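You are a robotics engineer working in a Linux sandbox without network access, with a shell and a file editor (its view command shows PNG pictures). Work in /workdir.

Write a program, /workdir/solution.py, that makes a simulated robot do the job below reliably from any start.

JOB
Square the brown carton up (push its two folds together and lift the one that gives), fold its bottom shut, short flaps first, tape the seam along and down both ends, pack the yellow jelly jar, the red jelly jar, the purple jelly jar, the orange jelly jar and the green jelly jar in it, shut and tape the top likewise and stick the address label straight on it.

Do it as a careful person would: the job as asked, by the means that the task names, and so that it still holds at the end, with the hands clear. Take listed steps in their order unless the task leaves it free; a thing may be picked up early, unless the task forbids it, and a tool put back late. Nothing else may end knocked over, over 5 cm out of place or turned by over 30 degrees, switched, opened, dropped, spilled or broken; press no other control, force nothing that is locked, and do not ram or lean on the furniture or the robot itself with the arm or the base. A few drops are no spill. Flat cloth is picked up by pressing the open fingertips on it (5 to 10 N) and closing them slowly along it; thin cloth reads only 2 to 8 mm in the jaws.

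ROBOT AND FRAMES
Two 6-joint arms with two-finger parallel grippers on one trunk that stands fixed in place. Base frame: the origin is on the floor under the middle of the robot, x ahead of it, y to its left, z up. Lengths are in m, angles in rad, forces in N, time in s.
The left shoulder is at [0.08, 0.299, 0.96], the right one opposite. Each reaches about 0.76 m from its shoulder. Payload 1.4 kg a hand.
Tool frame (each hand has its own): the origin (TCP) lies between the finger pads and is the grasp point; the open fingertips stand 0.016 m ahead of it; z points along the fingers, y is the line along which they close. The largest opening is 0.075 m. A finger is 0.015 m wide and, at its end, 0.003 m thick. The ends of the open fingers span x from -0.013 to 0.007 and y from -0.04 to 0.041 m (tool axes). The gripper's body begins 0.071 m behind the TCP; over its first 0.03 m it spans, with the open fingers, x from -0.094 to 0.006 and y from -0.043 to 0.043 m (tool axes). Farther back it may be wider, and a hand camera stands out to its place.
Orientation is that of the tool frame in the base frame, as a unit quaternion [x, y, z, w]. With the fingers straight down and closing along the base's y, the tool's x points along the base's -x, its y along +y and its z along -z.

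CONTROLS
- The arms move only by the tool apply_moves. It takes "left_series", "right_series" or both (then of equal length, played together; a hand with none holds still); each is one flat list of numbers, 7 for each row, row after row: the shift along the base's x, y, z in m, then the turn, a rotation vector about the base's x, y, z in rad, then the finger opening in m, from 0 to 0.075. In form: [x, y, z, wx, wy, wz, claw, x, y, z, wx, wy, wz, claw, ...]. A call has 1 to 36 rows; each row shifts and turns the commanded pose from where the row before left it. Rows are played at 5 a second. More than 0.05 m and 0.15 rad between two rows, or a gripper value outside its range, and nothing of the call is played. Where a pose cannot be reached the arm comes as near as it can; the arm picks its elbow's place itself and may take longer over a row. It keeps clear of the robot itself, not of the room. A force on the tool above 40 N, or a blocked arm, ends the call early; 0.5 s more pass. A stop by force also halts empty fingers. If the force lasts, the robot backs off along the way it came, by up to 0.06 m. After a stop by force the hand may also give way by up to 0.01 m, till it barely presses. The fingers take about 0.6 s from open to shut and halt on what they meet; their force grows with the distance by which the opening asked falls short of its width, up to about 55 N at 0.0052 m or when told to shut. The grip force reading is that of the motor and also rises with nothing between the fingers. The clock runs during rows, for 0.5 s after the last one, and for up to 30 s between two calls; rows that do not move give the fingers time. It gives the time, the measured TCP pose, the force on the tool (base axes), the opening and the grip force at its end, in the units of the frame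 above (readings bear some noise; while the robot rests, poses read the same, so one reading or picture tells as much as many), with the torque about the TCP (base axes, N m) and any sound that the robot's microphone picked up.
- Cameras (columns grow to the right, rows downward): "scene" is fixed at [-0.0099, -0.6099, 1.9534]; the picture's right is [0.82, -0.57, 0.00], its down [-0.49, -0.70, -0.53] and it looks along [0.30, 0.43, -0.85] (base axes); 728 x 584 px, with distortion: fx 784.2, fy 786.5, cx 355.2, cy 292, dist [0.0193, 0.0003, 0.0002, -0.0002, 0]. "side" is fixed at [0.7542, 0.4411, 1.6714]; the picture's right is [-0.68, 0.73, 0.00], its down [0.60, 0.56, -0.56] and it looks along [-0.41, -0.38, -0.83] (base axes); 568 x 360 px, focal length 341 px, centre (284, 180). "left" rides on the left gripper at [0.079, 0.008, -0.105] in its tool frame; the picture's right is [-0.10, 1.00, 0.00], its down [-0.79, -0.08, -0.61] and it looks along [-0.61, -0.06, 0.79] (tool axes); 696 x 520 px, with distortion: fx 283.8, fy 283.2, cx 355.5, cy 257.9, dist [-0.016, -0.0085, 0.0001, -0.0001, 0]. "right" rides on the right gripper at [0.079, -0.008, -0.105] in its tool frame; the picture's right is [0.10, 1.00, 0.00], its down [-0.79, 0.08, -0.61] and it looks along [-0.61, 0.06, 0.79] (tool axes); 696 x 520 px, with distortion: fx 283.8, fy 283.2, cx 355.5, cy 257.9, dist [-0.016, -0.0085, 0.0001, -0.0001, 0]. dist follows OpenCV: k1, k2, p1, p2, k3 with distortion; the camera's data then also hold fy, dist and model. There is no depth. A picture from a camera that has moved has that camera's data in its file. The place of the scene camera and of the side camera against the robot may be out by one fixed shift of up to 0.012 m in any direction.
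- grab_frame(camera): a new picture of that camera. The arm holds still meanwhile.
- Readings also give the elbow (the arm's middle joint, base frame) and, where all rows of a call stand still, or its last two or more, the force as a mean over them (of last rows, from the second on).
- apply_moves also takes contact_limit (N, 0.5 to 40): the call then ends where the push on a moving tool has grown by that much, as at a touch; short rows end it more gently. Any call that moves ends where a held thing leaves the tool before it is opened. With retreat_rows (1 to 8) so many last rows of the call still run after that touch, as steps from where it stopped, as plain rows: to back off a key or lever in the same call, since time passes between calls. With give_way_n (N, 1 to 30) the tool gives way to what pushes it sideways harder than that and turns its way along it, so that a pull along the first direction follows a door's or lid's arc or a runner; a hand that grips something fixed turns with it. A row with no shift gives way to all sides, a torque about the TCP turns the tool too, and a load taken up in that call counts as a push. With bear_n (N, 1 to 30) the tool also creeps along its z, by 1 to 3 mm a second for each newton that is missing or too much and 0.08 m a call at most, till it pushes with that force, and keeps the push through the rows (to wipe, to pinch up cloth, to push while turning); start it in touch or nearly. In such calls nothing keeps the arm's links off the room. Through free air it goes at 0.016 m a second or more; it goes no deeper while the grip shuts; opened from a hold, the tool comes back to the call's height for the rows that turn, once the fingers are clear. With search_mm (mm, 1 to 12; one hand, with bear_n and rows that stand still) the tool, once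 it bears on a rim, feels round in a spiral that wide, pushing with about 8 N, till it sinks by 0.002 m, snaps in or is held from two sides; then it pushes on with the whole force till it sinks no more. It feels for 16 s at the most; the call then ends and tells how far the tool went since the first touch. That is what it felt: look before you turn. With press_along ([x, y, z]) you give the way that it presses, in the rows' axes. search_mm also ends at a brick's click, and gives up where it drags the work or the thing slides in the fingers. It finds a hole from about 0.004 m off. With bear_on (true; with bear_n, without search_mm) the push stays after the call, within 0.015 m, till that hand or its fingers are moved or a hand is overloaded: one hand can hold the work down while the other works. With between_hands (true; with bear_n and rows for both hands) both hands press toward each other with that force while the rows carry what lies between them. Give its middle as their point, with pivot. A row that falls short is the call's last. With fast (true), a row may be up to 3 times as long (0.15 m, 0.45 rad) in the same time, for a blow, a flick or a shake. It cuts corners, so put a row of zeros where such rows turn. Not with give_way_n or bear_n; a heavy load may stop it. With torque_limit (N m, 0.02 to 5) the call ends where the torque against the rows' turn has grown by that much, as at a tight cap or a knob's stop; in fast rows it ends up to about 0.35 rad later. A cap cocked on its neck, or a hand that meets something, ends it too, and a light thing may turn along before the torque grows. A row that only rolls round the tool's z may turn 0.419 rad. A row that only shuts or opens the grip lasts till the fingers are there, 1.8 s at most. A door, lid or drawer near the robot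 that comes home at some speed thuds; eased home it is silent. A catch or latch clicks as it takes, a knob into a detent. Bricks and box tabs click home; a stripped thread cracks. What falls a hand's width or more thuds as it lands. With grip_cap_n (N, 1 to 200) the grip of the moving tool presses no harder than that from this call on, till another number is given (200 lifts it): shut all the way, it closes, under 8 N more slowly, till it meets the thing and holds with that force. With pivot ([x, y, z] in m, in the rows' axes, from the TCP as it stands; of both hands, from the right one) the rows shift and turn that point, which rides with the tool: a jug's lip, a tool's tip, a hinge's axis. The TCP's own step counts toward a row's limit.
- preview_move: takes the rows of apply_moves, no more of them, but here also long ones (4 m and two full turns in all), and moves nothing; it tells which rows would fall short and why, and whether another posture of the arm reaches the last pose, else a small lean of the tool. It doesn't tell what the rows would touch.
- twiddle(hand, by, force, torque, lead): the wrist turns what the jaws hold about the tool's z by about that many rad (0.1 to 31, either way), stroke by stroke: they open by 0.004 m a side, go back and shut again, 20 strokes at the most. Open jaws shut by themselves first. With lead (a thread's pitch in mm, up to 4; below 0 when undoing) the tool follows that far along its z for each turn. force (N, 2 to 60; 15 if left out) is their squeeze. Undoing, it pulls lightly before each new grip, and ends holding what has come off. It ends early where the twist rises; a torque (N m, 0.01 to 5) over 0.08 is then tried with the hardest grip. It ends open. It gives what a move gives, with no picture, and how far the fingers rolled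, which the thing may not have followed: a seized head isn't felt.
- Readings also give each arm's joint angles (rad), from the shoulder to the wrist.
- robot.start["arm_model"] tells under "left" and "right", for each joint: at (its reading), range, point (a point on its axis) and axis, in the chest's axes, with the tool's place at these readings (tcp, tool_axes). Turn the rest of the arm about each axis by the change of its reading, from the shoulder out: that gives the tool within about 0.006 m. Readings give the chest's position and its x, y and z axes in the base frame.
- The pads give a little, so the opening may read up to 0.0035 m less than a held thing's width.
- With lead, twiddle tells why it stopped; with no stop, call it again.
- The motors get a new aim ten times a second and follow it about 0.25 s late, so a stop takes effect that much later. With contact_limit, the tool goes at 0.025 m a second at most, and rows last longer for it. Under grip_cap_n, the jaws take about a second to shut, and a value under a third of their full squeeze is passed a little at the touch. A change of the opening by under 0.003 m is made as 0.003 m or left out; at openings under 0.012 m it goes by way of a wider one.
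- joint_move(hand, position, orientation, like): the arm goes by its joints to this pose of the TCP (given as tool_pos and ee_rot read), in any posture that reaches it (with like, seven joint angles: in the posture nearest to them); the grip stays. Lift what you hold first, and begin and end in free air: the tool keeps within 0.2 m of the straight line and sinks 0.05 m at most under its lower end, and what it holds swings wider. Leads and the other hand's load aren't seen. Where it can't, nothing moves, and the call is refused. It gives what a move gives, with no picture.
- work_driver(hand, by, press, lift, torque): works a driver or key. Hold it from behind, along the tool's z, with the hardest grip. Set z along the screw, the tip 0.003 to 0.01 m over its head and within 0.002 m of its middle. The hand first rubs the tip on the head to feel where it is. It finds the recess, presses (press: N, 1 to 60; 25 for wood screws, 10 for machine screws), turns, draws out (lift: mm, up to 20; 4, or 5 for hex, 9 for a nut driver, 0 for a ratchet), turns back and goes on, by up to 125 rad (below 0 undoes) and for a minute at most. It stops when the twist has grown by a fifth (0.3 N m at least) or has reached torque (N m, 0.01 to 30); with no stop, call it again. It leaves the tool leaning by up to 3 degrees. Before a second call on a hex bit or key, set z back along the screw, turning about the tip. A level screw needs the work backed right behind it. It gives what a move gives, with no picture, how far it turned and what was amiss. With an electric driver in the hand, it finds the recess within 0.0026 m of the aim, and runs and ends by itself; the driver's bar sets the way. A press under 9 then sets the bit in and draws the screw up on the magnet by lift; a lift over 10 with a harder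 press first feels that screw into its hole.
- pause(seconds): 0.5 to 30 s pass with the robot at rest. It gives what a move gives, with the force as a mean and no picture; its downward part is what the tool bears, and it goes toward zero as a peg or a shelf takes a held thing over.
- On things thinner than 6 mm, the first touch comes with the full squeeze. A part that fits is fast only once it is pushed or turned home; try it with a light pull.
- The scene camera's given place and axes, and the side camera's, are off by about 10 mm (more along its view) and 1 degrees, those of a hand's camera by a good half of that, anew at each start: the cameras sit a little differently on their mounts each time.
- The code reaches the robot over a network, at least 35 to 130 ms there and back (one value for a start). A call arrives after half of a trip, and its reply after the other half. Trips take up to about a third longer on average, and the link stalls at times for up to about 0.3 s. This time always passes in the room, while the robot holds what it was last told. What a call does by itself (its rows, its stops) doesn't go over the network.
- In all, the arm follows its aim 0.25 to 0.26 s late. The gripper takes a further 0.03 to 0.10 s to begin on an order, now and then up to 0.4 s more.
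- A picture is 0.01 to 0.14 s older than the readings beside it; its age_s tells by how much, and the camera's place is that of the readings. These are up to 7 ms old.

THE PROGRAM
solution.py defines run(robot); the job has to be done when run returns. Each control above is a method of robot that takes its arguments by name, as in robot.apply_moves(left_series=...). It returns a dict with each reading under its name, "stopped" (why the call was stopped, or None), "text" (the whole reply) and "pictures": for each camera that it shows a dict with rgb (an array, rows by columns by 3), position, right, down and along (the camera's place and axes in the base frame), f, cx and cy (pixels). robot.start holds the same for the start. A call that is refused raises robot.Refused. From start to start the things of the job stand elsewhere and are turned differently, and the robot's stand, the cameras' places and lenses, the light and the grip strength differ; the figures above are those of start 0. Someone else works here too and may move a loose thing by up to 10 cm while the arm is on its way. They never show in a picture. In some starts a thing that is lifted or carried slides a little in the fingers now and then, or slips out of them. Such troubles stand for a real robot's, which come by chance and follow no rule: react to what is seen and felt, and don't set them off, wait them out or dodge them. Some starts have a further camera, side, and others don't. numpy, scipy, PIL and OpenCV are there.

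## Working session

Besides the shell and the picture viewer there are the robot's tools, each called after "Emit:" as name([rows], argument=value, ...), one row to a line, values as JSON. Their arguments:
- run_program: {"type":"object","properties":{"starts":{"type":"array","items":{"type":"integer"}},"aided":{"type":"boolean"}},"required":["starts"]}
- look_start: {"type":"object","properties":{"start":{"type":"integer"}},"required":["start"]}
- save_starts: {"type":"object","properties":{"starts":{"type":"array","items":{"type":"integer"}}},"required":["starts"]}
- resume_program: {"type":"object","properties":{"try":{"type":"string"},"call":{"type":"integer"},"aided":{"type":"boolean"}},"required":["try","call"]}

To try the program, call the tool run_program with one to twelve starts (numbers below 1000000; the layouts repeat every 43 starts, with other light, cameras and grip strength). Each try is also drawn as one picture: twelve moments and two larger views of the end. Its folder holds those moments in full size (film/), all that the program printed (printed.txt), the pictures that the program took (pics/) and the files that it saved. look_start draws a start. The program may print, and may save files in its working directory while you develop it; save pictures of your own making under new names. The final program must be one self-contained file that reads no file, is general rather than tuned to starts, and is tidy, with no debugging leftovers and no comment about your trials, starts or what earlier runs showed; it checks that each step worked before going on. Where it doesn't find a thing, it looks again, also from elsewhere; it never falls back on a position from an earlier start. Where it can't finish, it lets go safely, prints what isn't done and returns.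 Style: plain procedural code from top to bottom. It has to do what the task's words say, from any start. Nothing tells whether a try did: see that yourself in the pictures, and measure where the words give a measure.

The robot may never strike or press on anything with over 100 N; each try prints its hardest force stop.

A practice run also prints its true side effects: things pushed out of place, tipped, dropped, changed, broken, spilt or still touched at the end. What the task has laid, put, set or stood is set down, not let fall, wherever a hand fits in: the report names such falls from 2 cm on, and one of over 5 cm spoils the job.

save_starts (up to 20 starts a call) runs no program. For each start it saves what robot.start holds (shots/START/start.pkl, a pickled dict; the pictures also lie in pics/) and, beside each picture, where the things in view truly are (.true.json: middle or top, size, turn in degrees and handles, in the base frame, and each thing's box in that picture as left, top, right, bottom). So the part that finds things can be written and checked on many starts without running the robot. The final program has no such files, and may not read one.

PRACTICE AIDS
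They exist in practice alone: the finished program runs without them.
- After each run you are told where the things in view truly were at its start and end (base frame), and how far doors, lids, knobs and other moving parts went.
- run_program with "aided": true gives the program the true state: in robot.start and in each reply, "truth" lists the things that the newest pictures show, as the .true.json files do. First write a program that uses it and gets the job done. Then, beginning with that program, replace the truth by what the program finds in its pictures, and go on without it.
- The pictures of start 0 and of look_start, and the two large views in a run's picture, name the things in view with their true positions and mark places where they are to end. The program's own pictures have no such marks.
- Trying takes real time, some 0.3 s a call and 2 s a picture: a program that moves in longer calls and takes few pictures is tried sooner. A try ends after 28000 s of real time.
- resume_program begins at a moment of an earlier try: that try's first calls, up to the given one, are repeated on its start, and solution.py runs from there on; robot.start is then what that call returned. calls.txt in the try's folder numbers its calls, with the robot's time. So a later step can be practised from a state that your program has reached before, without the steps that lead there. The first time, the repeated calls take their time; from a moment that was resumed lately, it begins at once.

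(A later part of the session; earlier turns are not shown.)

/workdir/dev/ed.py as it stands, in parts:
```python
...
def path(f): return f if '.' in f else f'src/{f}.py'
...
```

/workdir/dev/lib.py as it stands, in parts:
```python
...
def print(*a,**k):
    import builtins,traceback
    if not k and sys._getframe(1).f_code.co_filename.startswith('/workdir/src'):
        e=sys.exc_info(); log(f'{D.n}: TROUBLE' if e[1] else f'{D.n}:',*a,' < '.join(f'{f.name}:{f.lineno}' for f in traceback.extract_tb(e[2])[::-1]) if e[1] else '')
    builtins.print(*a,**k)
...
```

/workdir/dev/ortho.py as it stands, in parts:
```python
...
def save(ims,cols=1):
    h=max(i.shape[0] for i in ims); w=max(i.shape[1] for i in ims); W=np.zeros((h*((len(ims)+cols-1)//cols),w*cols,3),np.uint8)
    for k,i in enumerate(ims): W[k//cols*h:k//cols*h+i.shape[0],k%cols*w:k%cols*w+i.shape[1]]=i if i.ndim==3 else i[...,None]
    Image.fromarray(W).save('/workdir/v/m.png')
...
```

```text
truly, at the end (base frame, m): brown carton middle [0.519, -0.113, 0.792], turned -164.0 degrees; jelly jar middle [0.569, -0.003, 0.78], turned -31.0 degrees; brown carton inside top [0.498, -0.039, 0.748], turned -164.0 degrees; jelly jar middle [0.493, -0.023, 0.776], turned -151.0 degrees; jelly jar middle [0.468, -0.09, 0.78], turned 133.0 degrees; jelly jar middle [0.544, -0.071, 0.779], turned 2.0 degrees; address label middle [0.487, -0.015, 0.845], turned -76.0 degrees; brown carton right top flap middle [0.425, -0.059, 0.839], turned to 89.9 degrees (shut 90.0, open 0.0); brown carton right wall middle [0.388, -0.07, 0.792], turned to 88.3 degrees (shut 90.0, open 0.0); brown carton front top flap middle [0.508, -0.076, 0.843], turned to 89.9 degrees (shut 90.0, open 0.0); brown carton back wall middle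 [0.472, 0.034, 0.792], turned to 91.7 degrees (shut 90.0, open 0.0); brown carton back top flap middle [0.483, -0.003, 0.843], turned to 90.2 degrees (shut 90.0, open 0.0); red tape gun middle [0.579, -0.299, 0.769], turned 9.0 degrees; brown carton front bottom flap middle [0.508, -0.076, 0.742], turned to 90.0 degrees (shut 90.0, open 0.0); brown carton left top flap middle [0.567, -0.02, 0.839], turned to 89.9 degrees (shut 90.0, open 0.0); label feeder middle [0.644, 0.245, 0.777], turned -85.0 degrees
truly, parts that move: brown carton right bottom flap turns from 90 (shut) to 0 (open) degrees: -0 at the start, -1 to 101.8 on the way, 89.7 at the end; brown carton back bottom flap turns from 90 (shut) to 0 (open) degrees: 0 at the start, -11.2 to 90.3 on the way, 90 at the end; brown carton left bottom flap turns from 90 (shut) to 0 (open) degrees: 0 at the start, 0 to 100.5 on the way, 89.7 at the end; brown carton left wall turns from 90 (shut) to 0 (open) degrees: 2 at the start, 2 to 108.2 on the way, 88.3 at the end; brown carton right wall turns from 90 (shut) to 0 (open) degrees: 2 at the start, 2 to 94 on the way, 88.3 at the end; brown carton front bottom flap turns from 90 (shut) to 0 (open) degrees: 0 at the start, -9.3 to 90.3 on the way, 90 at the end; brown carton back wall turns from 90 (shut) to 0 (open) degrees: 178 at the start, 71.8 to 178 on the way, 91.7 at the end; brown carton left top flap turns from 90 (shut) to 0 (open) degrees: 0 at the start, -0.9 to 107.1 on the way, 89.9 at the end

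start 445: the program ran to its end; ended at 1377 s after 964 calls; force stops 0; side effects: none; picture: runs/144_start445/film.png
truly, at the start (base frame, m): brown carton middle [0.434, 0.07, 0.742], turned -77.0 degrees; jelly jar middle [0.412, 0.297, 0.772], turned 63.0 degrees; brown carton inside top [0.391, 0.06, 0.818], turned -77.0 degrees; jelly jar middle [0.433, 0.383, 0.772], turned -144.0 degrees; jelly jar middle [0.624, 0.467, 0.772], turned 125.0 degrees; jelly jar middle [0.455, -0.353, 0.772], turned -101.0 degrees; jelly jar middle [0.402, -0.452, 0.772], turned -175.0 degrees; address label middle [0.617, 0.343, 0.815], turned -102.0 degrees; brown carton right bottom flap middle [0.394, -0.129, 0.744], turned to -0.0 degrees (shut 90.0, open 0.0); brown carton back bottom flap middle [0.382, -0.096, 0.751], turned to 0.0 degrees (shut 90.0, open 0.0); red tape gun middle [0.56, -0.233, 0.769], turned 2.0 degrees; parcel twine middle [0.66, -0.44, 0.778], turned -90.0 degrees; brown carton right wall middle [0.477, -0.11, 0.744], turned to 2.0 degrees (shut 90.0, open 0.0); brown carton back wall middle [0.468, -0.076, 0.751], turned to 178.0 degrees (shut 90.0, open 0.0)
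truly, at the end (base frame, m): brown carton middle [0.525, -0.106, 0.792], turned -157.0 degrees; jelly jar middle [0.562, 0.006, 0.78], turned -94.0 degrees; brown carton inside top [0.496, -0.035, 0.748], turned -157.0 degrees; jelly jar middle [0.487, -0.02, 0.776], turned -49.0 degrees; jelly jar middle [0.477, -0.091, 0.779], turned 9.0 degrees; jelly jar middle [0.549, -0.062, 0.779], turned -38.0 degrees; address label middle [0.482, -0.012, 0.847], turned -68.0 degrees; brown carton right top flap middle [0.425, -0.063, 0.839], turned to 89.9 degrees (shut 90.0, open 0.0); brown carton right wall middle [0.39, -0.078, 0.792], turned to 88.0 degrees (shut 90.0, open 0.0); brown carton front top flap middle [0.511, -0.07, 0.843], turned to 89.8 degrees (shut 90.0, open 0.0); brown carton back wall middle [0.462, 0.034, 0.792], turned to 92.0 degrees (shut 90.0, open 0.0); brown carton back top flap middle [0.477, -0.001, 0.843], turned to 90.2 degrees (shut 90.0, open 0.0); red tape gun middle [0.567, -0.239, 0.769], turned 3.0 degrees; brown carton front bottom flap middle [0.511, -0.07, 0.742], turned to 90.0 degrees (shut 90.0, open 0.0); brown carton left top flap middle [0.562, -0.009, 0.839], turned to 89.9 degrees (shut 90.0, open 0.0); brown carton back bottom flap middle [0.477, -0.001, 0.742], turned to 90.0 degrees (shut 90.0, open 0.0)
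truly, parts that move: brown carton right bottom flap turns from 90 (shut) to 0 (open) degrees: -0 at the start, -1.3 to 103.8 on the way, 89.7 at the end; brown carton back bottom flap turns from 90 (shut) to 0 (open) degrees: 0 at the start, -18.9 to 90.3 on the way, 90 at the end; brown carton right wall turns from 90 (shut) to 0 (open) degrees: 2 at the start, 2 to 89.6 on the way, 88 at the end; brown carton back wall turns from 90 (shut) to 0 (open) degrees: 178 at the start, 69.9 to 178 on the way, 92 at the end; brown carton left bottom flap turns from 90 (shut) to 0 (open) degrees: 0 at the start, 0 to 102.5 on the way, 89.7 at the end; brown carton left wall turns from 90 (shut) to 0 (open) degrees: 2 at the start, 2 to 110.1 on the way, 88 at the end; brown carton left top flap turns from 90 (shut) to 0 (open) degrees: 0 at the start, -1.3 to 104.7 on the way, 89.9 at the end; brown carton front bottom flap turns from 90 (shut) to 0 (open) degrees: 0 at the start, -2.8 to 90.3 on the way, 90 at the end
shut and tape: the fingers do not hold both short flaps

start 447: the program ran to its end; ended at 1233 s after 833 calls; force stops 0; side effects: none; picture: runs/144_start447/film.png
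truly, at the start (base frame, m): brown carton middle [0.445, 0.085, 0.742], turned -90.0 degrees; jelly jar middle [0.331, 0.439, 0.772], turned 65.0 degrees; brown carton inside top [0.4, 0.085, 0.818], turned -90.0 degrees; jelly jar middle [0.409, 0.342, 0.772], turned -115.0 degrees; jelly jar middle [0.426, 0.441, 0.772], turned -154.0 degrees; jelly jar middle [0.51, -0.43, 0.772], turned -110.0 degrees; jelly jar middle [0.369, -0.496, 0.772], turned 27.0 degrees; address label middle [0.54, 0.305, 0.815], turned -90.0 degrees; brown carton back bottom flap middle [0.356, -0.065, 0.751], turned to 0.0 degrees (shut 90.0, open 0.0); brown carton front bottom flap middle [0.356, 0.085, 0.742], turned to 0.0 degrees (shut 90.0, open 0.0); brown carton left bottom flap middle [0.36, 0.12, 0.748], turned to 0.0 degrees (shut 90.0, open 0.0); brown carton back wall middle [0.445, -0.065, 0.751], turned to 178.0 degrees (shut 90.0, open 0.0); brown carton left wall middle [0.445, 0.12, 0.748], turned to 2.0 degrees (shut 90.0, open 0.0); label feeder middle [0.566, 0.305, 0.777], turned -90.0 degrees; brown carton left top flap middle [0.53, 0.12, 0.748], turned to 0.0 degrees (shut 90.0, open 0.0); brown carton back top flap middle [0.534, -0.065, 0.751], turned to 0.0 degrees (shut 90.0, open 0.0)
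truly, at the end (base frame, m): brown carton middle [0.495, -0.116, 0.792], turned -161.0 degrees; jelly jar middle [0.534, -0.006, 0.78], turned -124.0 degrees; brown carton inside top [0.47, -0.044, 0.748], turned -161.0 degrees; jelly jar middle [0.465, -0.029, 0.776], turned 24.0 degrees; jelly jar middle [0.445, -0.099, 0.78], turned -86.0 degrees; jelly jar middle [0.52, -0.072, 0.779], turned 167.0 degrees; address label middle [0.46, -0.021, 0.845], turned -71.0 degrees; brown carton right top flap middle [0.398, -0.068, 0.839], turned to 89.9 degrees (shut 90.0, open 0.0); brown carton right wall middle [0.362, -0.081, 0.792], turned to 88.2 degrees (shut 90.0, open 0.0); brown carton front top flap middle [0.483, -0.08, 0.843], turned to 90.2 degrees (shut 90.0, open 0.0); red tape gun middle [0.49, -0.305, 0.769], turned 5.0 degrees; brown carton back wall middle [0.441, 0.027, 0.792], turned to 91.8 degrees (shut 90.0, open 0.0); brown carton back top flap middle [0.453, -0.009, 0.843], turned to 90.3 degrees (shut 90.0, open 0.0); label feeder middle [0.566, 0.305, 0.777], turned -90.0 degrees; brown carton front bottom flap middle [0.483, -0.08, 0.742], turned to 90.0 degrees (shut 90.0, open 0.0); brown carton back bottom flap middle [0.453, -0.009, 0.742], turned to 90.0 degrees (shut 90.0, open 0.0)
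truly, parts that move: brown carton back bottom flap turns from 90 (shut) to 0 (open) degrees: 0 at the start, -14.7 to 90.3 on the way, 90 at the end; brown carton front bottom flap turns from 90 (shut) to 0 (open) degrees: 0 at the start, -11 to 90.3 on the way, 90 at the end; brown carton left bottom flap turns from 90 (shut) to 0 (open) degrees: 0 at the start, 0 to 98.3 on the way, 89.7 at the end; brown carton back wall turns from 90 (shut) to 0 (open) degrees: 178 at the start, 69.6 to 178 on the way, 91.8 at the end; brown carton left wall turns from 90 (shut) to 0 (open) degrees: 2 at the start, 2 to 110.4 on the way, 88.2 at the end; brown carton left top flap turns from 90 (shut) to 0 (open) degrees: 0 at the start, -1.3 to 108.7 on the way, 89.9 at the end; brown carton back top flap turns from 90 (shut) to 0 (open) degrees: 0 at the start, -8 to 90.3 on the way, 90.3 at the end; brown carton right wall turns from 90 (shut) to 0 (open) degrees: 2 at the start, 2 to 94.7 on the way, 88.2 at the end
```

```bash
cd /workdir; for s in 2007 433 435 445 447; do echo == $s; grep "LAB" runs/144_start$s/log.txt | cut -c1-170; done; echo; tail -n 22 runs/144_start2007/log.txt | grep -v LAB| cut -c1-200; echo; cut -c1-260 runs/144_start431/log.txt | head -70
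```

```text
== 2007
886: LAB >see_thing true ((22.7), 0) est 23.0 carton true -162.3 est -161.0 hand x 112.8 aim 113.0 roll -0.0
889: LAB <see_thing true ((22.7), 0) est 22.6 carton true -162.3 est -161.0 hand x 112.7 aim 113.0 roll -0.2
896: LAB >close true ((22.7), 0) est 22.6 carton true -162.3 est -161.0 hand x 112.7 aim 112.6 roll 0.2
897: LAB <close true ((22.7), 1) est 22.6 carton true -162.3 est -161.0 hand x 112.8 aim 112.6 roll -0.1
899: LAB >still_on_feeder true ((12.7), 35) est None carton true -162.3 est -161.0 hand x 102.8 aim 102.8 roll -2.4
903: LAB <still_on_feeder true ((12.7), 34) est None carton true -162.3 est -161.0 hand x 102.7 aim 102.8 roll -2.5
913: LAB >press_label true ((13.7), 8) est None carton true -162.3 est -161.1 hand x 104.0 aim 103.9 roll -2.0
919: LAB <press_label true ((13.7), 8) est None carton true -162.3 est -161.1 hand x 104.0 aim 103.9 roll -2.0
923: LAB >wipe_label true ((12.7), 6) est None carton true -162.3 est -161.1 hand x 134.7 aim 135.0 roll -22.0
935: LAB <wipe_label true ((12.7), 6) est None carton true -162.3 est -160.8 hand x 135.0 aim 135.0 roll -22.1
== 433
820: LAB >see_thing true ((0.7), 0) est 0.8 carton true -159.3 est -158.6 hand x 90.8 aim 90.8 roll -0.3
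823: LAB <see_thing true ((0.7), 0) est 1.1 carton true -159.3 est -158.6 hand x 90.8 aim 90.8 roll -0.3
827: LAB >close true ((0.7), 0) est 1.1 carton true -159.3 est -158.6 hand x 91.3 aim 91.1 roll 0.2
828: LAB <close true ((0.7), 0) est 1.1 carton true -159.3 est -158.6 hand x 92.0 aim 91.1 roll 0.2
830: LAB >still_on_feeder true ((19.7), 38) est None carton true -159.3 est -158.6 hand x 111.0 aim 111.4 roll 0.3
834: LAB <still_on_feeder true ((19.7), 36) est None carton true -159.3 est -158.6 hand x 111.0 aim 111.4 roll 0.3
844: LAB >press_label true ((19.7), 8) est None carton true -159.3 est -158.8 hand x 111.2 aim 111.2 roll -0.1
850: LAB <press_label true ((19.7), 10) est None carton true -159.3 est -158.8 hand x 111.2 aim 111.2 roll 0.2
854: LAB >wipe_label true ((19.7), 5) est None carton true -159.3 est -158.8 hand x 134.5 aim 135.0 roll -21.8
866: LAB <wipe_label true ((19.7), 0) est None carton true -159.3 est -158.7 hand x 134.7 aim 135.0 roll -22.0
== 435
837: LAB >see_thing true ((0.8), 0) est 0.1 carton true -157.2 est -157.3 hand x 89.7 aim 90.1 roll -0.4
840: LAB <see_thing true ((0.8), 0) est 0.5 carton true -157.2 est -157.3 hand x 89.7 aim 90.1 roll -0.4
844: LAB >close true ((0.8), 0) est 0.5 carton true -157.2 est -157.3 hand x 90.7 aim 90.5 roll 0.2
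845: LAB <close true ((-0.2), 0) est 0.5 carton true -157.2 est -157.3 hand x 90.8 aim 90.5 roll 0.6
847: LAB >still_on_feeder true ((21.8), 37) est None carton true -157.2 est -157.3 hand x 112.4 aim 112.7 roll 0.3
851: LAB <still_on_feeder true ((21.8), 36) est None carton true -157.2 est -157.3 hand x 112.3 aim 112.7 roll 0.1
868: LAB >press_label true ((22.8), 3) est None carton true -157.2 est -157.4 hand x 112.9 aim 112.6 roll -0.0
875: LAB <press_label true ((20.8), 4) est None carton true -157.2 est -157.4 hand x 111.6 aim 112.6 roll 1.6
879: LAB >wipe_label true ((20.8), 4) est None carton true -157.2 est -157.4 hand x 134.8 aim 135.0 roll -21.5
891: LAB <wipe_label true ((20.8), 0) est None carton true -157.2 est -157.4 hand x 134.7 aim 135.0 roll -22.2
== 445
913: LAB >see_thing true ((-11.5), 0) est -11.4 carton true -157.5 est -157.4 hand x 78.7 aim 78.6 roll 0.1
916: LAB <see_thing true ((-11.5), 0) est -11.0 carton true -157.5 est -157.4 hand x 78.6 aim 78.6 roll 0.0
920: LAB >close true ((-11.5), 0) est -11.0 carton true -157.5 est -157.4 hand x 79.0 aim 79.0 roll -0.0
921: LAB <close true ((-11.5), 0) est -11.0 carton true -157.5 est -157.4 hand x 79.0 aim 79.0 roll 0.3
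923: LAB >still_on_feeder true ((22.5), 36) est None carton true -157.5 est -157.4 hand x 113.0 aim 112.6 roll -0.4
927: LAB <still_on_feeder true ((22.5), 36) est None carton true -157.5 est -157.4 hand x 113.0 aim 112.6 roll -0.3
944: LAB >press_label true ((22.5), 3) est None carton true -157.5 est -157.6 hand x 112.5 aim 112.4 roll -0.5
948: LAB <press_label true ((22.5), 4) est None carton true -157.5 est -157.6 hand x 112.5 aim 112.4 roll -0.4
952: LAB >wipe_label true ((22.5), 4) est None carton true -157.5 est -157.6 hand x 135.0 aim 135.0 roll -21.2
964: LAB <wipe_label true ((22.5), 4) est None carton true -156.5 est -157.0 hand x 134.9 aim 135.0 roll -21.7
== 447
787: LAB >see_thing true ((2.1), 0) est 1.9 carton true -158.9 est -158.8 hand x 92.1 aim 91.9 roll -0.3
790: LAB <see_thing true ((2.1), 0) est 2.4 carton true -158.9 est -158.8 hand x 92.1 aim 91.9 roll -0.3
799: LAB >close true ((2.1), 0) est 2.4 carton true -158.9 est -158.8 hand x 92.4 aim 92.4 roll -0.0
800: LAB <close true ((2.1), 0) est 2.4 carton true -158.9 est -158.8 hand x 92.7 aim 92.4 roll 0.4
802: LAB >still_on_feeder true ((20.1), 38) est None carton true -158.9 est -158.8 hand x 111.1 aim 111.2 roll -0.3
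806: LAB <still_on_feeder true ((21.1), 36) est None carton true -158.9 est -158.8 hand x 111.1 aim 111.2 roll -0.3
814: LAB >press_label true ((21.1), 2) est None carton true -158.9 est -158.3 hand x 111.8 aim 111.7 roll -0.0
817: LAB <press_label true ((21.1), 2) est None carton true -158.9 est -158.3 hand x 111.7 aim 111.7 roll 0.0
821: LAB >wipe_label true ((21.1), 1) est None carton true -158.9 est -158.3 hand x 134.7 aim 135.0 roll -21.8
833: LAB <wipe_label true ((21.1), 0) est None carton true -158.9 est -158.7 hand x 135.2 aim 135.0 roll -22.0

868: room -0.012228814188281152
876: see 0.62 (0.483,-0.120) t-0 y-162 s91 [90 90 90 90] | err[2 0 3] y1.1 s-1 t90 bb90 bt90 fb90 ft90 lt90 rt90 rw88
876: room 0.0020989082980322066
884: see 0.62 (0.491,-0.142) t-0 y-161 s91 [90 90 90 90] | err[3 -1 3] y1.3 s-1 t90 bb90 bt90 fb90 ft90 lt90 rt90 rw88
889: address label 1.03 0.78
889: thing address label [0 0 1]
908: see 0.55 (0.490,-0.144) t-0 y-161 s91 [90 90 90 90] | err[4 1 3] y1.1 s-1 t90 bb90 bt90 ft90 lt90 rt90 rw88
913: wiper 1 [([0.478, -0.113, 0.855], -75.0, 8)]
935: see 0.64 (0.491,-0.142) t-0 y-161 s91 [90 90 90 90] | err[2 0 3] y1.5 s-1 t90 bb90 bt90 fb90 ft90 lt90 rt90 rw88
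935: label [{'name': 'address label', 'centre': [0.476, -0.114, 0.848], 'size': [0.076, 0.114, 0.0], 'yaw': -76.0, 'tilt': 6, 'foot_top_z': [0.845, 0.851]}] [-161.0]
935: ALL DONE
end 935 1352

/workdir/runs/144_start431 cbd4e90b
0: STEP 0 finding the things 0 0
40: survey 0.66 0.96 0.98 1.1 1.07 1.03 1.18 1.22 0.75 [ 1 0 0 3 0 -1] [ 0 0 0 1 2 -3]
40: t2m resid [1. 1. 1. 1. 1. 2.]
40: STEP 1 squaring the carton up 62 159
40: park purple left 0 [0.42 0.31 0.735] 1
44: purple 0.87 0.61
44: thing purple [2 -2 1]
49: close purple 0.56 0.09 [-0.498 -0.199 0.199]
50: reach [ 0.5 -0.7 1. ]
56: down [-0.2 0.5 -2.1] [-3.8 0.1 0.9] [2 -1 0]
59: park yellow left 0 [0.47 0.41 0.735] 0.7198277299069022
63: yellow 0.85 0.6
63: thing yellow [4 0 1]
68: close yellow 0.66 0.11 [-1. -0.4 -0.3]
69: reach [-0.929 0.182 0.134]
75: down [-0.2 -0.4 -2.6] [-4.8 -1.6 1. ] [1 1 0]
78: slide [ 0. 0. -30.] 0.85
78: way 0.016 0.005
84: see 0.64 (0.464,-0.203) t2 y-62 s2 [0 0 0 0] | err[0 2 1] y-0.6 s-0 t0 rw2
86: leg [ 1. -1.] [-1. -0.] [(6.0), (5.0)]
87: leg [-2. -2.] [ 1. -0.] [(5.0), (5.0)]
88: leg [-7. 1.] [1. 4.] [(4.0), (5.0)]
89: leg [-10. 1.] [-1. 2.] [(3.0), (4.0)]
90: leg [-9. -2.] [-2. 1.] [(5.0), (4.0)]
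100: see 0.71 (0.465,-0.160) t0 y-91 s2 [0 0 0 0] | err[0 0 2] y0.1 s-0 t0 rw2
100: slide [0. 0. 0.] 1.3
106: see 0.72 (0.467,-0.159) t0 y-91 s2 [0 0 0 0] |
106: orange 0.43 0.4
113: lip 14.787176135154901 [-71.3 85.6 7.8]
118: see 0.71 (0.470,-0.161) t1 y-91 s2 [0 0 0 0] | err[0 1 0] y-0.1 s-0 t0
123: fold [ -65.4 -113.9 96.8] [ 0.4 -7.2 2.7]
124: fold [-64.7 54.4 140.9] [-3.9 -2.5 0.1]
132: see 0.23 (0.480,-0.133) t-1 y-94 s38 [-2 1 0 -1] | err[-51 1 -2] y0.2 s2 t1
132: see 0.26 (0.478,-0.166) t-0 y-92 s2 [-1 0 1 0] | err[-19 -42 -4] y1.9 s-35 t1
132: slide [0. 0.02 0. ] 0.8
132: way 0.015 0.006
138: see 0.22 (0.490,-0.165) t1 y-93 s2 [-1 0 1 0] | err[61 -20 26] y-0.1 s-16 t0 bb2 rw18
141: see 0.35 (0.497,-0.096) t1 y-97 s2 [-1 0 1 0] | err[-7 -19 23] y-3.8 s-17 t0 bb2 rw18
141: TROUBLE square carton: the carton is not to be seen see_carton:75 < slide_carton:100 < open_up:169 < square_carton:77 < persist:63
153: see 0.31 (0.475,-0.166) t-3 y-95 s2 [-1 0 1 0] | err[69 -27 39] y0.4 s-19 t0 rw21
156: see 0.30 (0.483,-0.086) t-2 y-96 s2 [-1 0 1 0] | err[-11 -26 37] y-0.5 s-19 t0 rw21
156: TROUBLE square carton: the carton is not to be seen see_carton:75 < see_carton_anew:51 < persist:62
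166: see 0.32 (0.474,-0.166) t-3 y-95 s2 [-1 0 1 0] | err[68 -27 40] y0.3 s-19 t0 rw21
169: see 0.31 (0.482,-0.087) t-2 y-95 s2 [-1 0 1 0] | err[-10 -26 38] y-0.1 s-19 t0 rw21
169: TROUBLE square carton: the carton is not to be seen see_carton:75 < see_carton_anew:51 < persist:62
179: see 0.31 (0.474,-0.165) t-3 y-95 s2 [-1 0 1 0] | err[68 -27 39] y-0.3 s-19 t0 rw21
182: see 0.31 (0.483,-0.088) t-1 y-95 s2 [-1 0 1 0] | err[-10 -25 38] y0.2 s-19 t0 rw21
182: TROUBLE square carton: the carton is not to be seen see_carton:75 < see_carton_anew:51 < persist:62
192: see 0.31 (0.474,-0.165) t-3 y-95 s2 [-1 0 1 0] | err[68 -27 40] y0.3 s-19 t0 rw21
195: see 0.30 (0.482,-0.086) t-2 y-96 s2 [-1 0 1 0] | err[-11 -26 39] y-0.7 s-19 t0 rw21
195: TROUBLE square carton: the carton is not to be seen see_carton:75 < see_carton_anew:51 < persist:62
205: see 0.30 (0.474,-0.166) t-3 y-95 s2 [-1 0 1 0] | err[69 -27 40] y0.3 s-19 t0 rw21
208: see 0.29 (0.484,-0.086) t-0 y-96 s2 [-1 0 1 0] | err[-11 -24 37] y-1.1 s-19 t0 rw21
208: TROUBLE square carton: the carton is not to be seen see_carton:75 < see_carton_anew:51 < persist:62
218: see 0.31 (0.473,-0.165) t-3 y-95 s2 [-1 0 1 0] | err[68 -27 41] y0.3 s-19 t0 rw21
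221: see 0.29 (0.482,-0.086) t-1 y-96 s2 [-1 0 1 0] | err[-11 -25 38] y-0.6 s-19 t0 rw21
221: TROUBLE square carton: the carton is not to be seen see_carton:75 < see_carton_anew:51 < persist:62
FAIL Trouble('a step failed again and again') persist:67 < job:127 < run:5 < run:134
end 227 288
```

View /workdir/runs/144_start431/film.png

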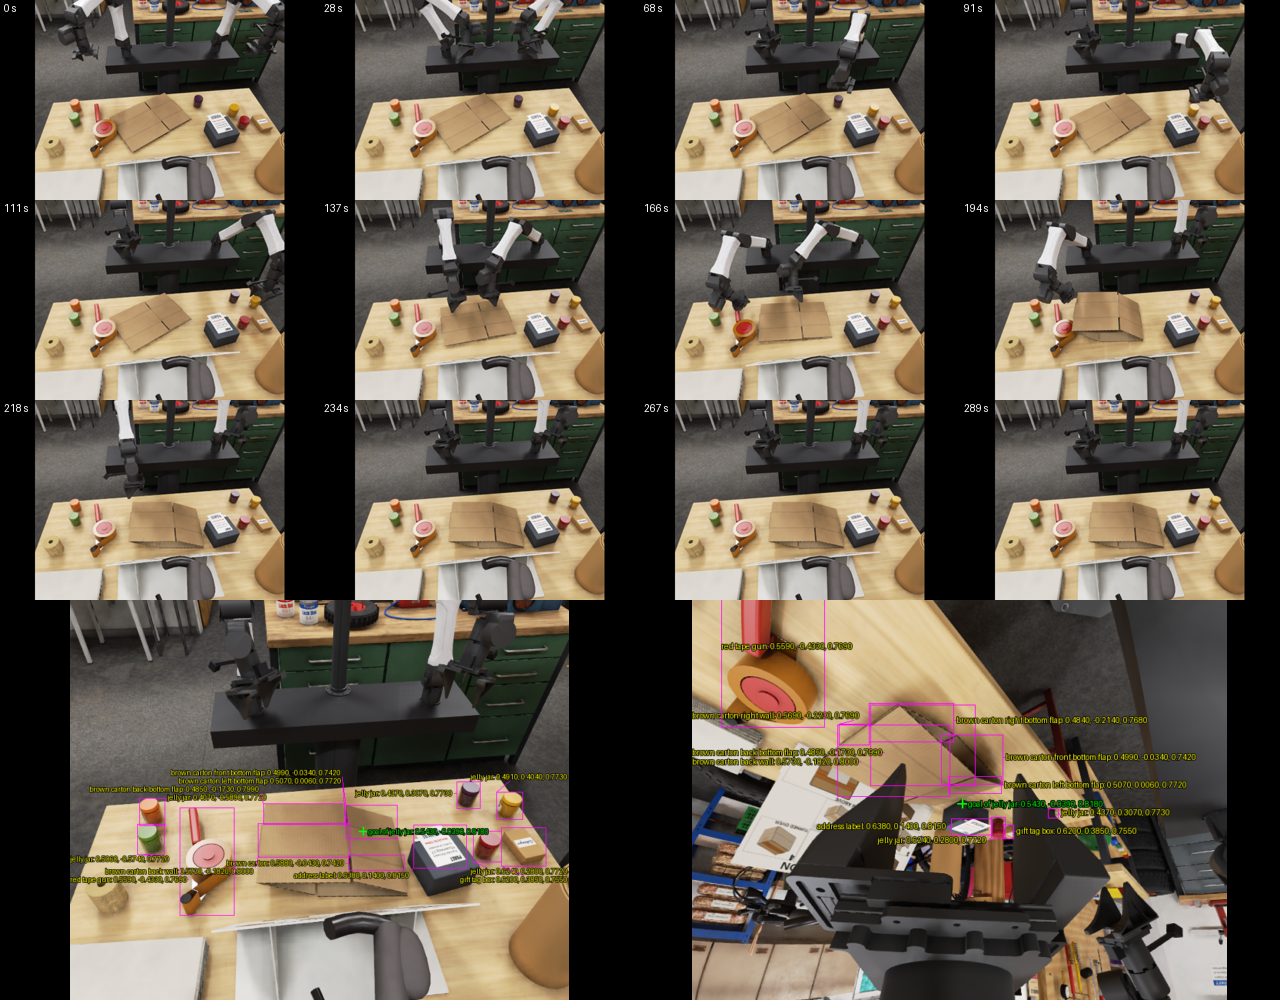

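```bash
cd /workdir; cat src/i_open.py | sed -n 1,215p; sed -n 30,110p src/h_look.py
```

```text
# ---------------------------------------------------------------- squaring the carton up
# The lying carton's level frame: origin on the table at the near end of the right wall's lower crease, x into the carton, y to the left.

TABLE_EDGE = 0.335
LIP, PIN, PUSHER, FOLD_ARC, OVERBEND, SPRUNG_BACK = -FLAP, 0.09, -0.0635, 0.145, 110, 43
WORKING_PLACES = [(0.42, 0.025, -118), (0.412, 0.015, -117), (0.405, 0.005, -115), (0.4, -0.005, -113)]
SQUARING_PLACES = [(0.395, -0.02, -110), (0.39, -0.035, -107)]
# Standing the carton up: the shares of the way, of a detour and of the tilt, and the gap under it.
SWING = [(0, 0, 1, 0.003), (0.1, 0.5, 0.85, 0.03), (0.4, 1, 0.55, 0.035), (0.8, 1, 0.2, 0.035), (1, 1, 0, 0.03), (1, 0, 0, 0.012), (1, 0, 0, -0.001)]


def ground(box):
    axes = rot_z(rad(box.yaw + 90))
    return frame(vec(*box.boxes[6][0][:2], box.table) - axes @ vec(WALL / 2, HALF_LENGTH, 0), axes)


def lying(floor, skew):
    middle = floor.middle + floor.axes[:, 1] * (HALF_LENGTH - HALF_WIDTH * np.cos(rad(skew)))
    return carton(*middle[:2], floor.middle[2], yaw_of(floor.axes) - 90, skew, [0] * 4, LYING, 0)


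FLAT_SHAPE, OPENING_SHAPE = (edge_balls(*[lying(frame(0 * EZ, np.eye(3)), skew) for skew in skews]) for skews in ([2], [2, 90, OVERBEND]))


def pin_pose(floor, tilt, inside, z, push=(0, 0, 0)):
    return on(floor, (LIP + inside, PIN, z), pointing(0, tilt, -90), 0.0, push)


def fold_pose(floor, R, angle, push=(0, 0, 0), off=0.0):
    a = rad(angle)
    return on(floor, (PUSHER, -0.011 - off - FOLD_ARC * np.cos(a), max(0.007, FOLD_ARC * np.sin(a) - 0.003)), R, 0.0, push)


def opening_hands(floor):
    """The left hand's tilt and the right hand's axes for opening the carton there, and how well all of it fits."""
    boxes, free = thing_boxes(), room_for(placed(OPENING_SHAPE, floor.middle, floor.axes)) / 0.01
    if free < -0.8:
        return None, None, free - 5
    tilt, left = choose((36, 44), lambda t: spare(LEFT, [pin_pose(floor, t, 0, 0.004)], boxes))
    if left < -0.8:
        return None, None, left - 5
    pinning = pose_balls(LEFT, pin_pose(floor, tilt, 0, 0.004))
    R, right = choose([pointing(h, t, -90) for h, t in ((95, 40), (105, 36), (115, 36), (80, 36), (100, 28))], lambda R: min(
        spare(RIGHT, [fold_pose(floor, R, 0, off=0.02), fold_pose(floor, R, 0), fold_pose(floor, R, 60)], boxes, pinning),
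        spare(RIGHT, [fold_pose(floor, R, OVERBEND)], boxes, pinning - (0, 0, 0, 0.012))))
    return tilt, R, min(free, left, right, flap_grip(lying(floor, SPRUNG_BACK))[1] if right > -0.8 else right)


EARLY, DETOURS = np.vstack([0 * EZ, CORNERS[1:-1]]), (0, 0.05, -0.05, 0.1, -0.1)


def way_to_room():
    """The flat carton's level frames on the way to the nearest place where there is room to open it; none if it lies there."""
    def moved(by):
        Q = rot_z(by[2] * rad(500))
        return frame(middle + by * (1, 1, 0) + Q @ (start.middle - middle), Q @ start.axes)

    def way(by, detours, ample):
        ways = [[moved(by * s + s * (1 - s) * detour) for s in np.linspace(0.1, 1, 10)] for detour in detours]
        return choose(ways, lambda floors: room_for(np.vstack([placed(FLAT_SHAPE, f.middle, f.axes) for f in floors[:-1]])), ample)

    def worth(by):
        floor = moved(by)
        on_table = min((floor.middle + floor.axes @ (LIP, y, 0))[0] + slack - TABLE_EDGE for y, slack in ((PIN, 0), (-0.15, 0.04)))
        value = on_table / 0.01 + 0.8 + (not by.any())
        value = min(value, opening_hands(floor)[2] + 0.3 * (not by.any())) if value > -0.8 else value - 5
        tried.append((value, by))
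        return value - 20 * (value > -0.8 and way(by, by * EARLY, enough)[1] < enough)

    start, middle, enough, tried = ground(S.box), S.box.middle * (1, 1, 0), min(0.003, room_for(edge_balls(S.box)) - 0.002), []
    options = [0.02 * vec(x, y, a) for x in range(-6, 7) for y in range(-6, 10) for a in range(-4, 5)]
    by, value = choose(sorted(options, key=np.linalg.norm), worth)
    if value < 0.5:
        finer = [near + 0.007 * d for _, near in sorted(tried, key=lambda t: -t[0])[:12] for d in (*CORNERS, *np.eye(3), *-np.eye(3))]
        by, value = choose([by, *finer], worth)
    note("slide", by * (1, 1, 500), round(value, 2))
    if not by.any() or value <= -0.8:
        return []
    detours = [*(by * EARLY), *(vec(x * by[0], y, a) for x in (0, 1, -1) for y in DETOURS for a in DETOURS)]
    floors, _ = way(by, detours, 0.015)
    note("way", round(_, 3), round(way(by, by * EARLY, enough)[1], 3))
    return [start, *floors[1::2]]


def slide_carton(floors):
    """Slides the flat carton under a fingertip of each hand, unless it has been moved meanwhile; it stops where the carton sticks."""
    def hands(floor, up, push=0, coming_from=None):
        waypoints = {}
        for hand, y in ((LEFT, 0.16), (RIGHT, -0.08)):
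            tip = vec(-0.02, y, 0.011 + up)
            came = tip - (coming_from.middle + coming_from.axes @ tip - floor.middle) @ floor.axes if coming_from else 0 * EZ
            drag = 0.5 * came / max(np.linalg.norm(came), 0.005)
            waypoints[hand] = on(floor, tip, pointing(-25 * SIDE[hand], 18, -60 * SIDE[hand]), 0.0, push * (drag - EZ))
        return waypoints

    for hand, waypoint in hands(floors[0], 0.035).items():
        travel(hand, waypoint)
    if see_carton(0.006, 2) > 0.02:
        return
    together(hands(floors[0], -0.002), hands(floors[0], 0, 4), speed=0.06)
    for last, floor in zip(floors, floors[1:]):
        together(*[hands(floor, 0, 4, last)] * 2, speed=0.06)
        note("leg", *[(miss(h)[:2] * 1000).round() for h in HANDS], [force(h)[2].round() for h in HANDS])
        if max(map(off_aim, HANDS)) > 0.02:
            break
    else:
        together(hands(floor, 0, 4), speed=0.06)
        settle(*HANDS, within=0.003, most=3)
    ease(*HANDS)
    together(hands(floor, 0.05), speed=0.1)
    S.box = lying(floor, 2)
    see_carton(0.012, 4)


def pin_lip(floor, tilt):
    """Sets the left fingertips on the strip of the lower layer that stands out from under the upper one; tells if they are on it."""
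    move(LEFT, pin_pose(floor, tilt, 0.02, 0.022), pin_pose(floor, tilt, 0.02, 0.012, (0, 0, -4)), speed=0.04)
    top = tip_in(floor, LEFT)[2]
    move(LEFT, pin_pose(floor, tilt, 0.02, top + 0.01), pin_pose(floor, tilt, -0.008, top + 0.01),
         pin_pose(floor, tilt, -0.008, top - 0.004), speed=0.06)
    settle(LEFT, within=0.001)
    move(LEFT, pin_pose(floor, tilt, 0.003, top - 0.004), pin_pose(floor, tilt, 0.009, top - 0.01), speed=0.015)
    push_with(LEFT, floor.axes @ (1, 0, -6))
    note("lip", top * 1000, tip_in(floor, LEFT) * 1000)
    return 0.005 < top - tip_in(floor, LEFT)[2] < 0.0092


def open_carton():
    """Holds the lower layer down and pushes the right fold up and over, so that the creases keep the carton open."""
    floor = ground(S.box)
    tilt, R, fit = opening_hands(floor)
    if fit < -0.8:
        raise Trouble("there is no room to open the carton")
    travel(LEFT, pin_pose(floor, tilt, -0.01, 0.045))
    travel(RIGHT, backed(fold_pose(floor, R, 0, off=0.015), 0.05))
    moved = see_carton(0.004, 1)
    check_things()
    S.table, floor = S.box.table, ground(S.box)
    if moved < 0.015 and pin_lip(floor, tilt):
        push_with(LEFT, floor.axes @ (3, 0, -20))
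        see_carton(0.004, 1)
        floor = ground(S.box)
        move(RIGHT, fold_pose(floor, R, 0, off=0.005), speed=0.08)
        settle(RIGHT)
        move(RIGHT, fold_pose(floor, R, 0, off=-0.011), speed=0.02)
        move_both({RIGHT: [fold_pose(floor, R, 0, (0, 8, -1))], LEFT: [pose(LEFT, push=floor.axes @ (3, -4, -20))]})
        move(RIGHT, *[fold_pose(floor, R, a, (0, 8, 0)) for a in (6, 12, 20, 30, 40)], speed=0.04)
        note("fold", tip_in(floor, RIGHT) * 1000, force(RIGHT), tsum())
        move(RIGHT, *[fold_pose(floor, R, a, (0, f, 0)) for a, f in ((50, 7), (65, 5), (80, 5), (95, 5), (OVERBEND, 5))], speed=0.08)
        note("fold", tip_in(floor, RIGHT) * 1000, force(RIGHT), tsum())
        move(RIGHT, *[fold_pose(floor, R, a, (0, f, 0)) for a, f in ((100, 2), (85, 0), (70, 0), (50, 0))],
             fold_pose(floor, R, 45, off=0.05), speed=0.1)
    ease(LEFT)
    move(LEFT, pin_pose(floor, tilt, -0.02, 0.025), pin_pose(floor, tilt, -0.04, 0.06), speed=0.06)
    rest(LEFT)
    views = [look(camera) for camera in CAMERAS]
    S.box, _ = max((follow_carton(views, lying(floor, skew), 0.01, 3, spread, 2) for skew, spread in ((SPRUNG_BACK, 8), (2, 0))),
                   key=lambda fit: fit[1])


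def open_up():
    for _ in range(4):
        for _ in range(3):
            floors = way_to_room()
            if not floors:
                break
            slide_carton(floors)
            check_things()
        open_carton()
        if S.box.skew > 25:
            return
    raise Trouble("the carton does not open")


def flap_pose(base, skew, u, tilt, droop=0, claw=0.05):
    """The right hand on the long flap at +w, its jaws turned out of the flap's plane by droop."""
    place = vec(HALF_WIDTH * np.cos(rad(skew)) + u, HALF_WIDTH * np.sin(rad(skew)) + CARD / 2, FLAP - 0.017)
    return base.middle + base.axes @ place, base.axes @ rot_x(-rad(droop)) @ pointing(180, tilt), claw, NO_PUSH


def flap_grip(box):
    """The grip on the lying carton's upper flap as (place along it, tilt, droop), and how well it fits."""
    return choose([(0.025, tilt, droop) for droop in (12, 20, 30) for tilt in (40, 30, 50)],
                  lambda grip: spare(RIGHT, [flap_pose(box, box.skew, *grip)], thing_boxes(), back=0.05))


def aloft(box, over, yaw, pitch, gap):
    """The carton's frame, tipped by pitch from standing, with its body over a place and its lowest corner by gap above the table."""
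    corners = (np.vstack([m + (CORNERS * half) @ A.T for m, A, half in box.boxes]) - box.middle) @ box.axes
    axes = rot_z(rad(yaw)) @ rot_x(rad(pitch))
    return frame(vec(*(over + axes[:, 2] * WALL / 2)[:2], S.table + gap - (corners @ axes[2]).min()), axes)


def check_flap(hand):
    if not holds_flap(hand):
        raise Trouble(f"the {hand} hand has no hold of its flap")


def upright(place, skew=90):
    """The standing carton with its far wall where that of the squared carton at this place is."""
    middle = vec(*place[:2], 0) + rot_z(rad(place[2])) @ (HALF_WIDTH * vec(-np.cos(rad(skew)), 1 - np.sin(rad(skew)), 0))
    return carton(*middle[:2], S.table, place[2], skew, [0] * 4, STANDING, 90)


def working_place(skew):
    """The middle and the yaw that let both hands work on the standing carton, and leave room for it as long as it is askew."""
    place, _ = choose(WORKING_PLACES + SQUARING_PLACES * int(skew < 70), lambda at: min(
        room_for(edge_balls(upright(at))), 0.008 + room_for(edge_balls(upright(at, skew))) if skew < 70 else 1), 0.02)
    return upright(place, skew).middle * (1, 1, 0), place[2]


def stand_up():
    """Takes the lying carton by its upper flap, swings it under the hand and sets it down on its far end; the hand keeps hold."""

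def survey():
    S.table = USUAL_TABLE
    views = calibrate()
    for _ in range(2):
        S.box = S.box or find_flat_carton(views, S.table, 0.01)
        S.table = S.box.table if S.box else S.table
        for name in (GUN, LABEL, "green", "purple", "red", "yellow", "orange"):
            found = S.things.get(name) or find_thing(views, name)
            if found:
                S.things[name] = found
        missing = [called(name) for name in (GUN, LABEL, *JARS) if name not in S.things] + ["carton"] * (not S.box)
        if not missing:
            break
        views += [v for v in look_around() if v["hand"] in HANDS]
    else:
        raise Trouble("not found: " + ", ".join(missing))
    S.reach = {h: max(LEAST_TABLE[h], *(SIDE[h] * S.things[name].p[1] for name in JARS)) for h in HANDS}
    rest(*HANDS)
    place_scene_camera(look(SCENE))


def other_stances(box):
    """How the carton may have come to rest instead, as long as it is empty."""
    if box.skew < 25 or any(S.packed.values()):
        return []
    taped = box.under > 45 or S.tape_holds
    shapes = [(0, LYING, 90 * taped), (0, STANDING, 90 * taped)] + [(90, STANDING, 0)] * taped
    return [carton(*(body(box) - rot_z(rad(box.yaw))[:, 1] * WALL / 2 * (stance == LYING))[:2], box.table, box.yaw, box.skew,
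                   [flaps] * 4, stance, under) for flaps, stance, under in shapes if (stance, under) != (box.stance, box.under)]


def see_carton(place=0.008, yaw=3, skew=0, flaps=0, cameras=CAMERAS):
    """Brings what is known of the carton up to date; tells how far it is from where it was thought to be."""
    def moved():
        return np.linalg.norm(box.middle - S.box.middle) + 0.1 * abs(rad(box.yaw - S.box.yaw))

    expect(table=S.table)
    S.views = [look(c) for c in cameras]
    box, score = follow_carton(S.views, S.box, place, yaw, skew, flaps)
    if score < 0.42:
        S.views = [look(c) for c in CAMERAS]
        box, score = max([(box, score)] + [follow_carton(S.views, guess, 0.05, 15, 2 * skew, 2 * np.asarray(flaps))
                                           for guess in [S.box, *other_stances(S.box)]], key=lambda fit: fit[1])
    if score < (0.33 if moved() < 0.025 else 0.42):
        raise Trouble("the carton is not to be seen")
    distance, S.box = moved(), box
    return distance


def expect(**changes):
    """Notes what a step should have done to the carton."""
    box = S.box
    S.box = carton(**{**dict(x=box.middle[0], y=box.middle[1], table=box.table, yaw=box.yaw, skew=box.skew, flaps=box.flaps,
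                             stance=box.stance, under=box.under), **changes})
```

```bash
cd /workdir; python3 - <<'E'
from PIL import Image, ImageDraw
import glob,os
fs=[f for f in sorted(glob.glob('runs/144_start431/my/1*.jpg')) if 115<int(os.path.basename(f)[:3])<142]
print([os.path.basename(f) for f in fs])
fs=fs[:12]
M=Image.new('RGB',(560*3,430*3))
for i,f in enumerate(fs[:9]):
    t=Image.open(f).resize((560,430)); ImageDraw.Draw(t).text((5,5),os.path.basename(f),fill=(255,0,0)); M.paste(t,((i%3)*560,(i//3)*430))
M.save('v/m.png')
E
grep -h "fold \[" -A2 runs/144_start43[3568]/log.txt | cut -c1-150 | head -20
```

```text
['116_left.jpg', '117_right.jpg', '118_scene.jpg', '130_left.jpg', '131_right.jpg', '132_scene.jpg', '136_left.jpg', '137_right.jpg', '138_scene.jpg', '139_left.jpg', '140_right.jpg', '141_scene.jpg']
104: fold [ -67. -111.6 94.3] [-0.3 -5.3 1. ] rb4 rw40
105: fold [-67.2 50.8 140.5] [-1.7 -2.2 0.5] rb7 rw109
113: see 0.74 (0.459,-0.006) t1 y-94 s45 [ 1 2 -1 -3] | err[0 1 1] y-0.5 s-0 t0 rw45
113: see 0.29 (0.458,-0.027) t-1 y-91 s2 [1 1 1 1] | err[21 -52 2] y2.1 s-43 t0 rw45
--
116: fold [ -59.8 -109.8 98.8] [ 0.9 -4.7 -0.9]
117: fold [-59.1 51.6 145.8] [-1.7 -2.9 0.5]
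125: see 0.66 (0.419,0.066) t1 y-103 s44 [-1 0 0 -2] | err[-2 1 2] y-0.0 s1 t0 rw43
125: see 0.37 (0.415,0.051) t2 y-104 s2 [ 3 -2 -1 -1] | err[13 -48 2] y-0.4 s-41 t0 rw43
--
83: fold [ -63.4 -113.1 96. ] [-0.6 -6.3 0.8] rb4
84: fold [-65.5 50.5 144. ] [-0.8 -1.3 0.9] rb2
92: see 0.67 (0.447,0.097) t0 y-98 s45 [-1 1 -1 -2] | err[0 1 1] y0.4 s-0 t0 rw45
92: see 0.20 (0.430,0.072) t0 y-92 s2 [ 1 -2 0 -1] | err[26 -50 18] y5.9 s-43 t0 rw45
--
86: fold [ -65.5 -112.3 93.4] [-0.4 -6.3 -0.2] rb4
87: fold [-65.3 49.8 141.4] [-2.2 -1.8 -0.4] rb6
95: see 0.71 (0.450,-0.018) t1 y-96 s45 [ 1 2 -1 -2] | err[0 2 1] y-0.5 s-0 t0 rw45
95: see 0.32 (0.440,-0.037) t-0 y-97 s2 [ 1 -2 3 -1] | err[21 -50 8] y-1.6 s-43 t0 rw45
```

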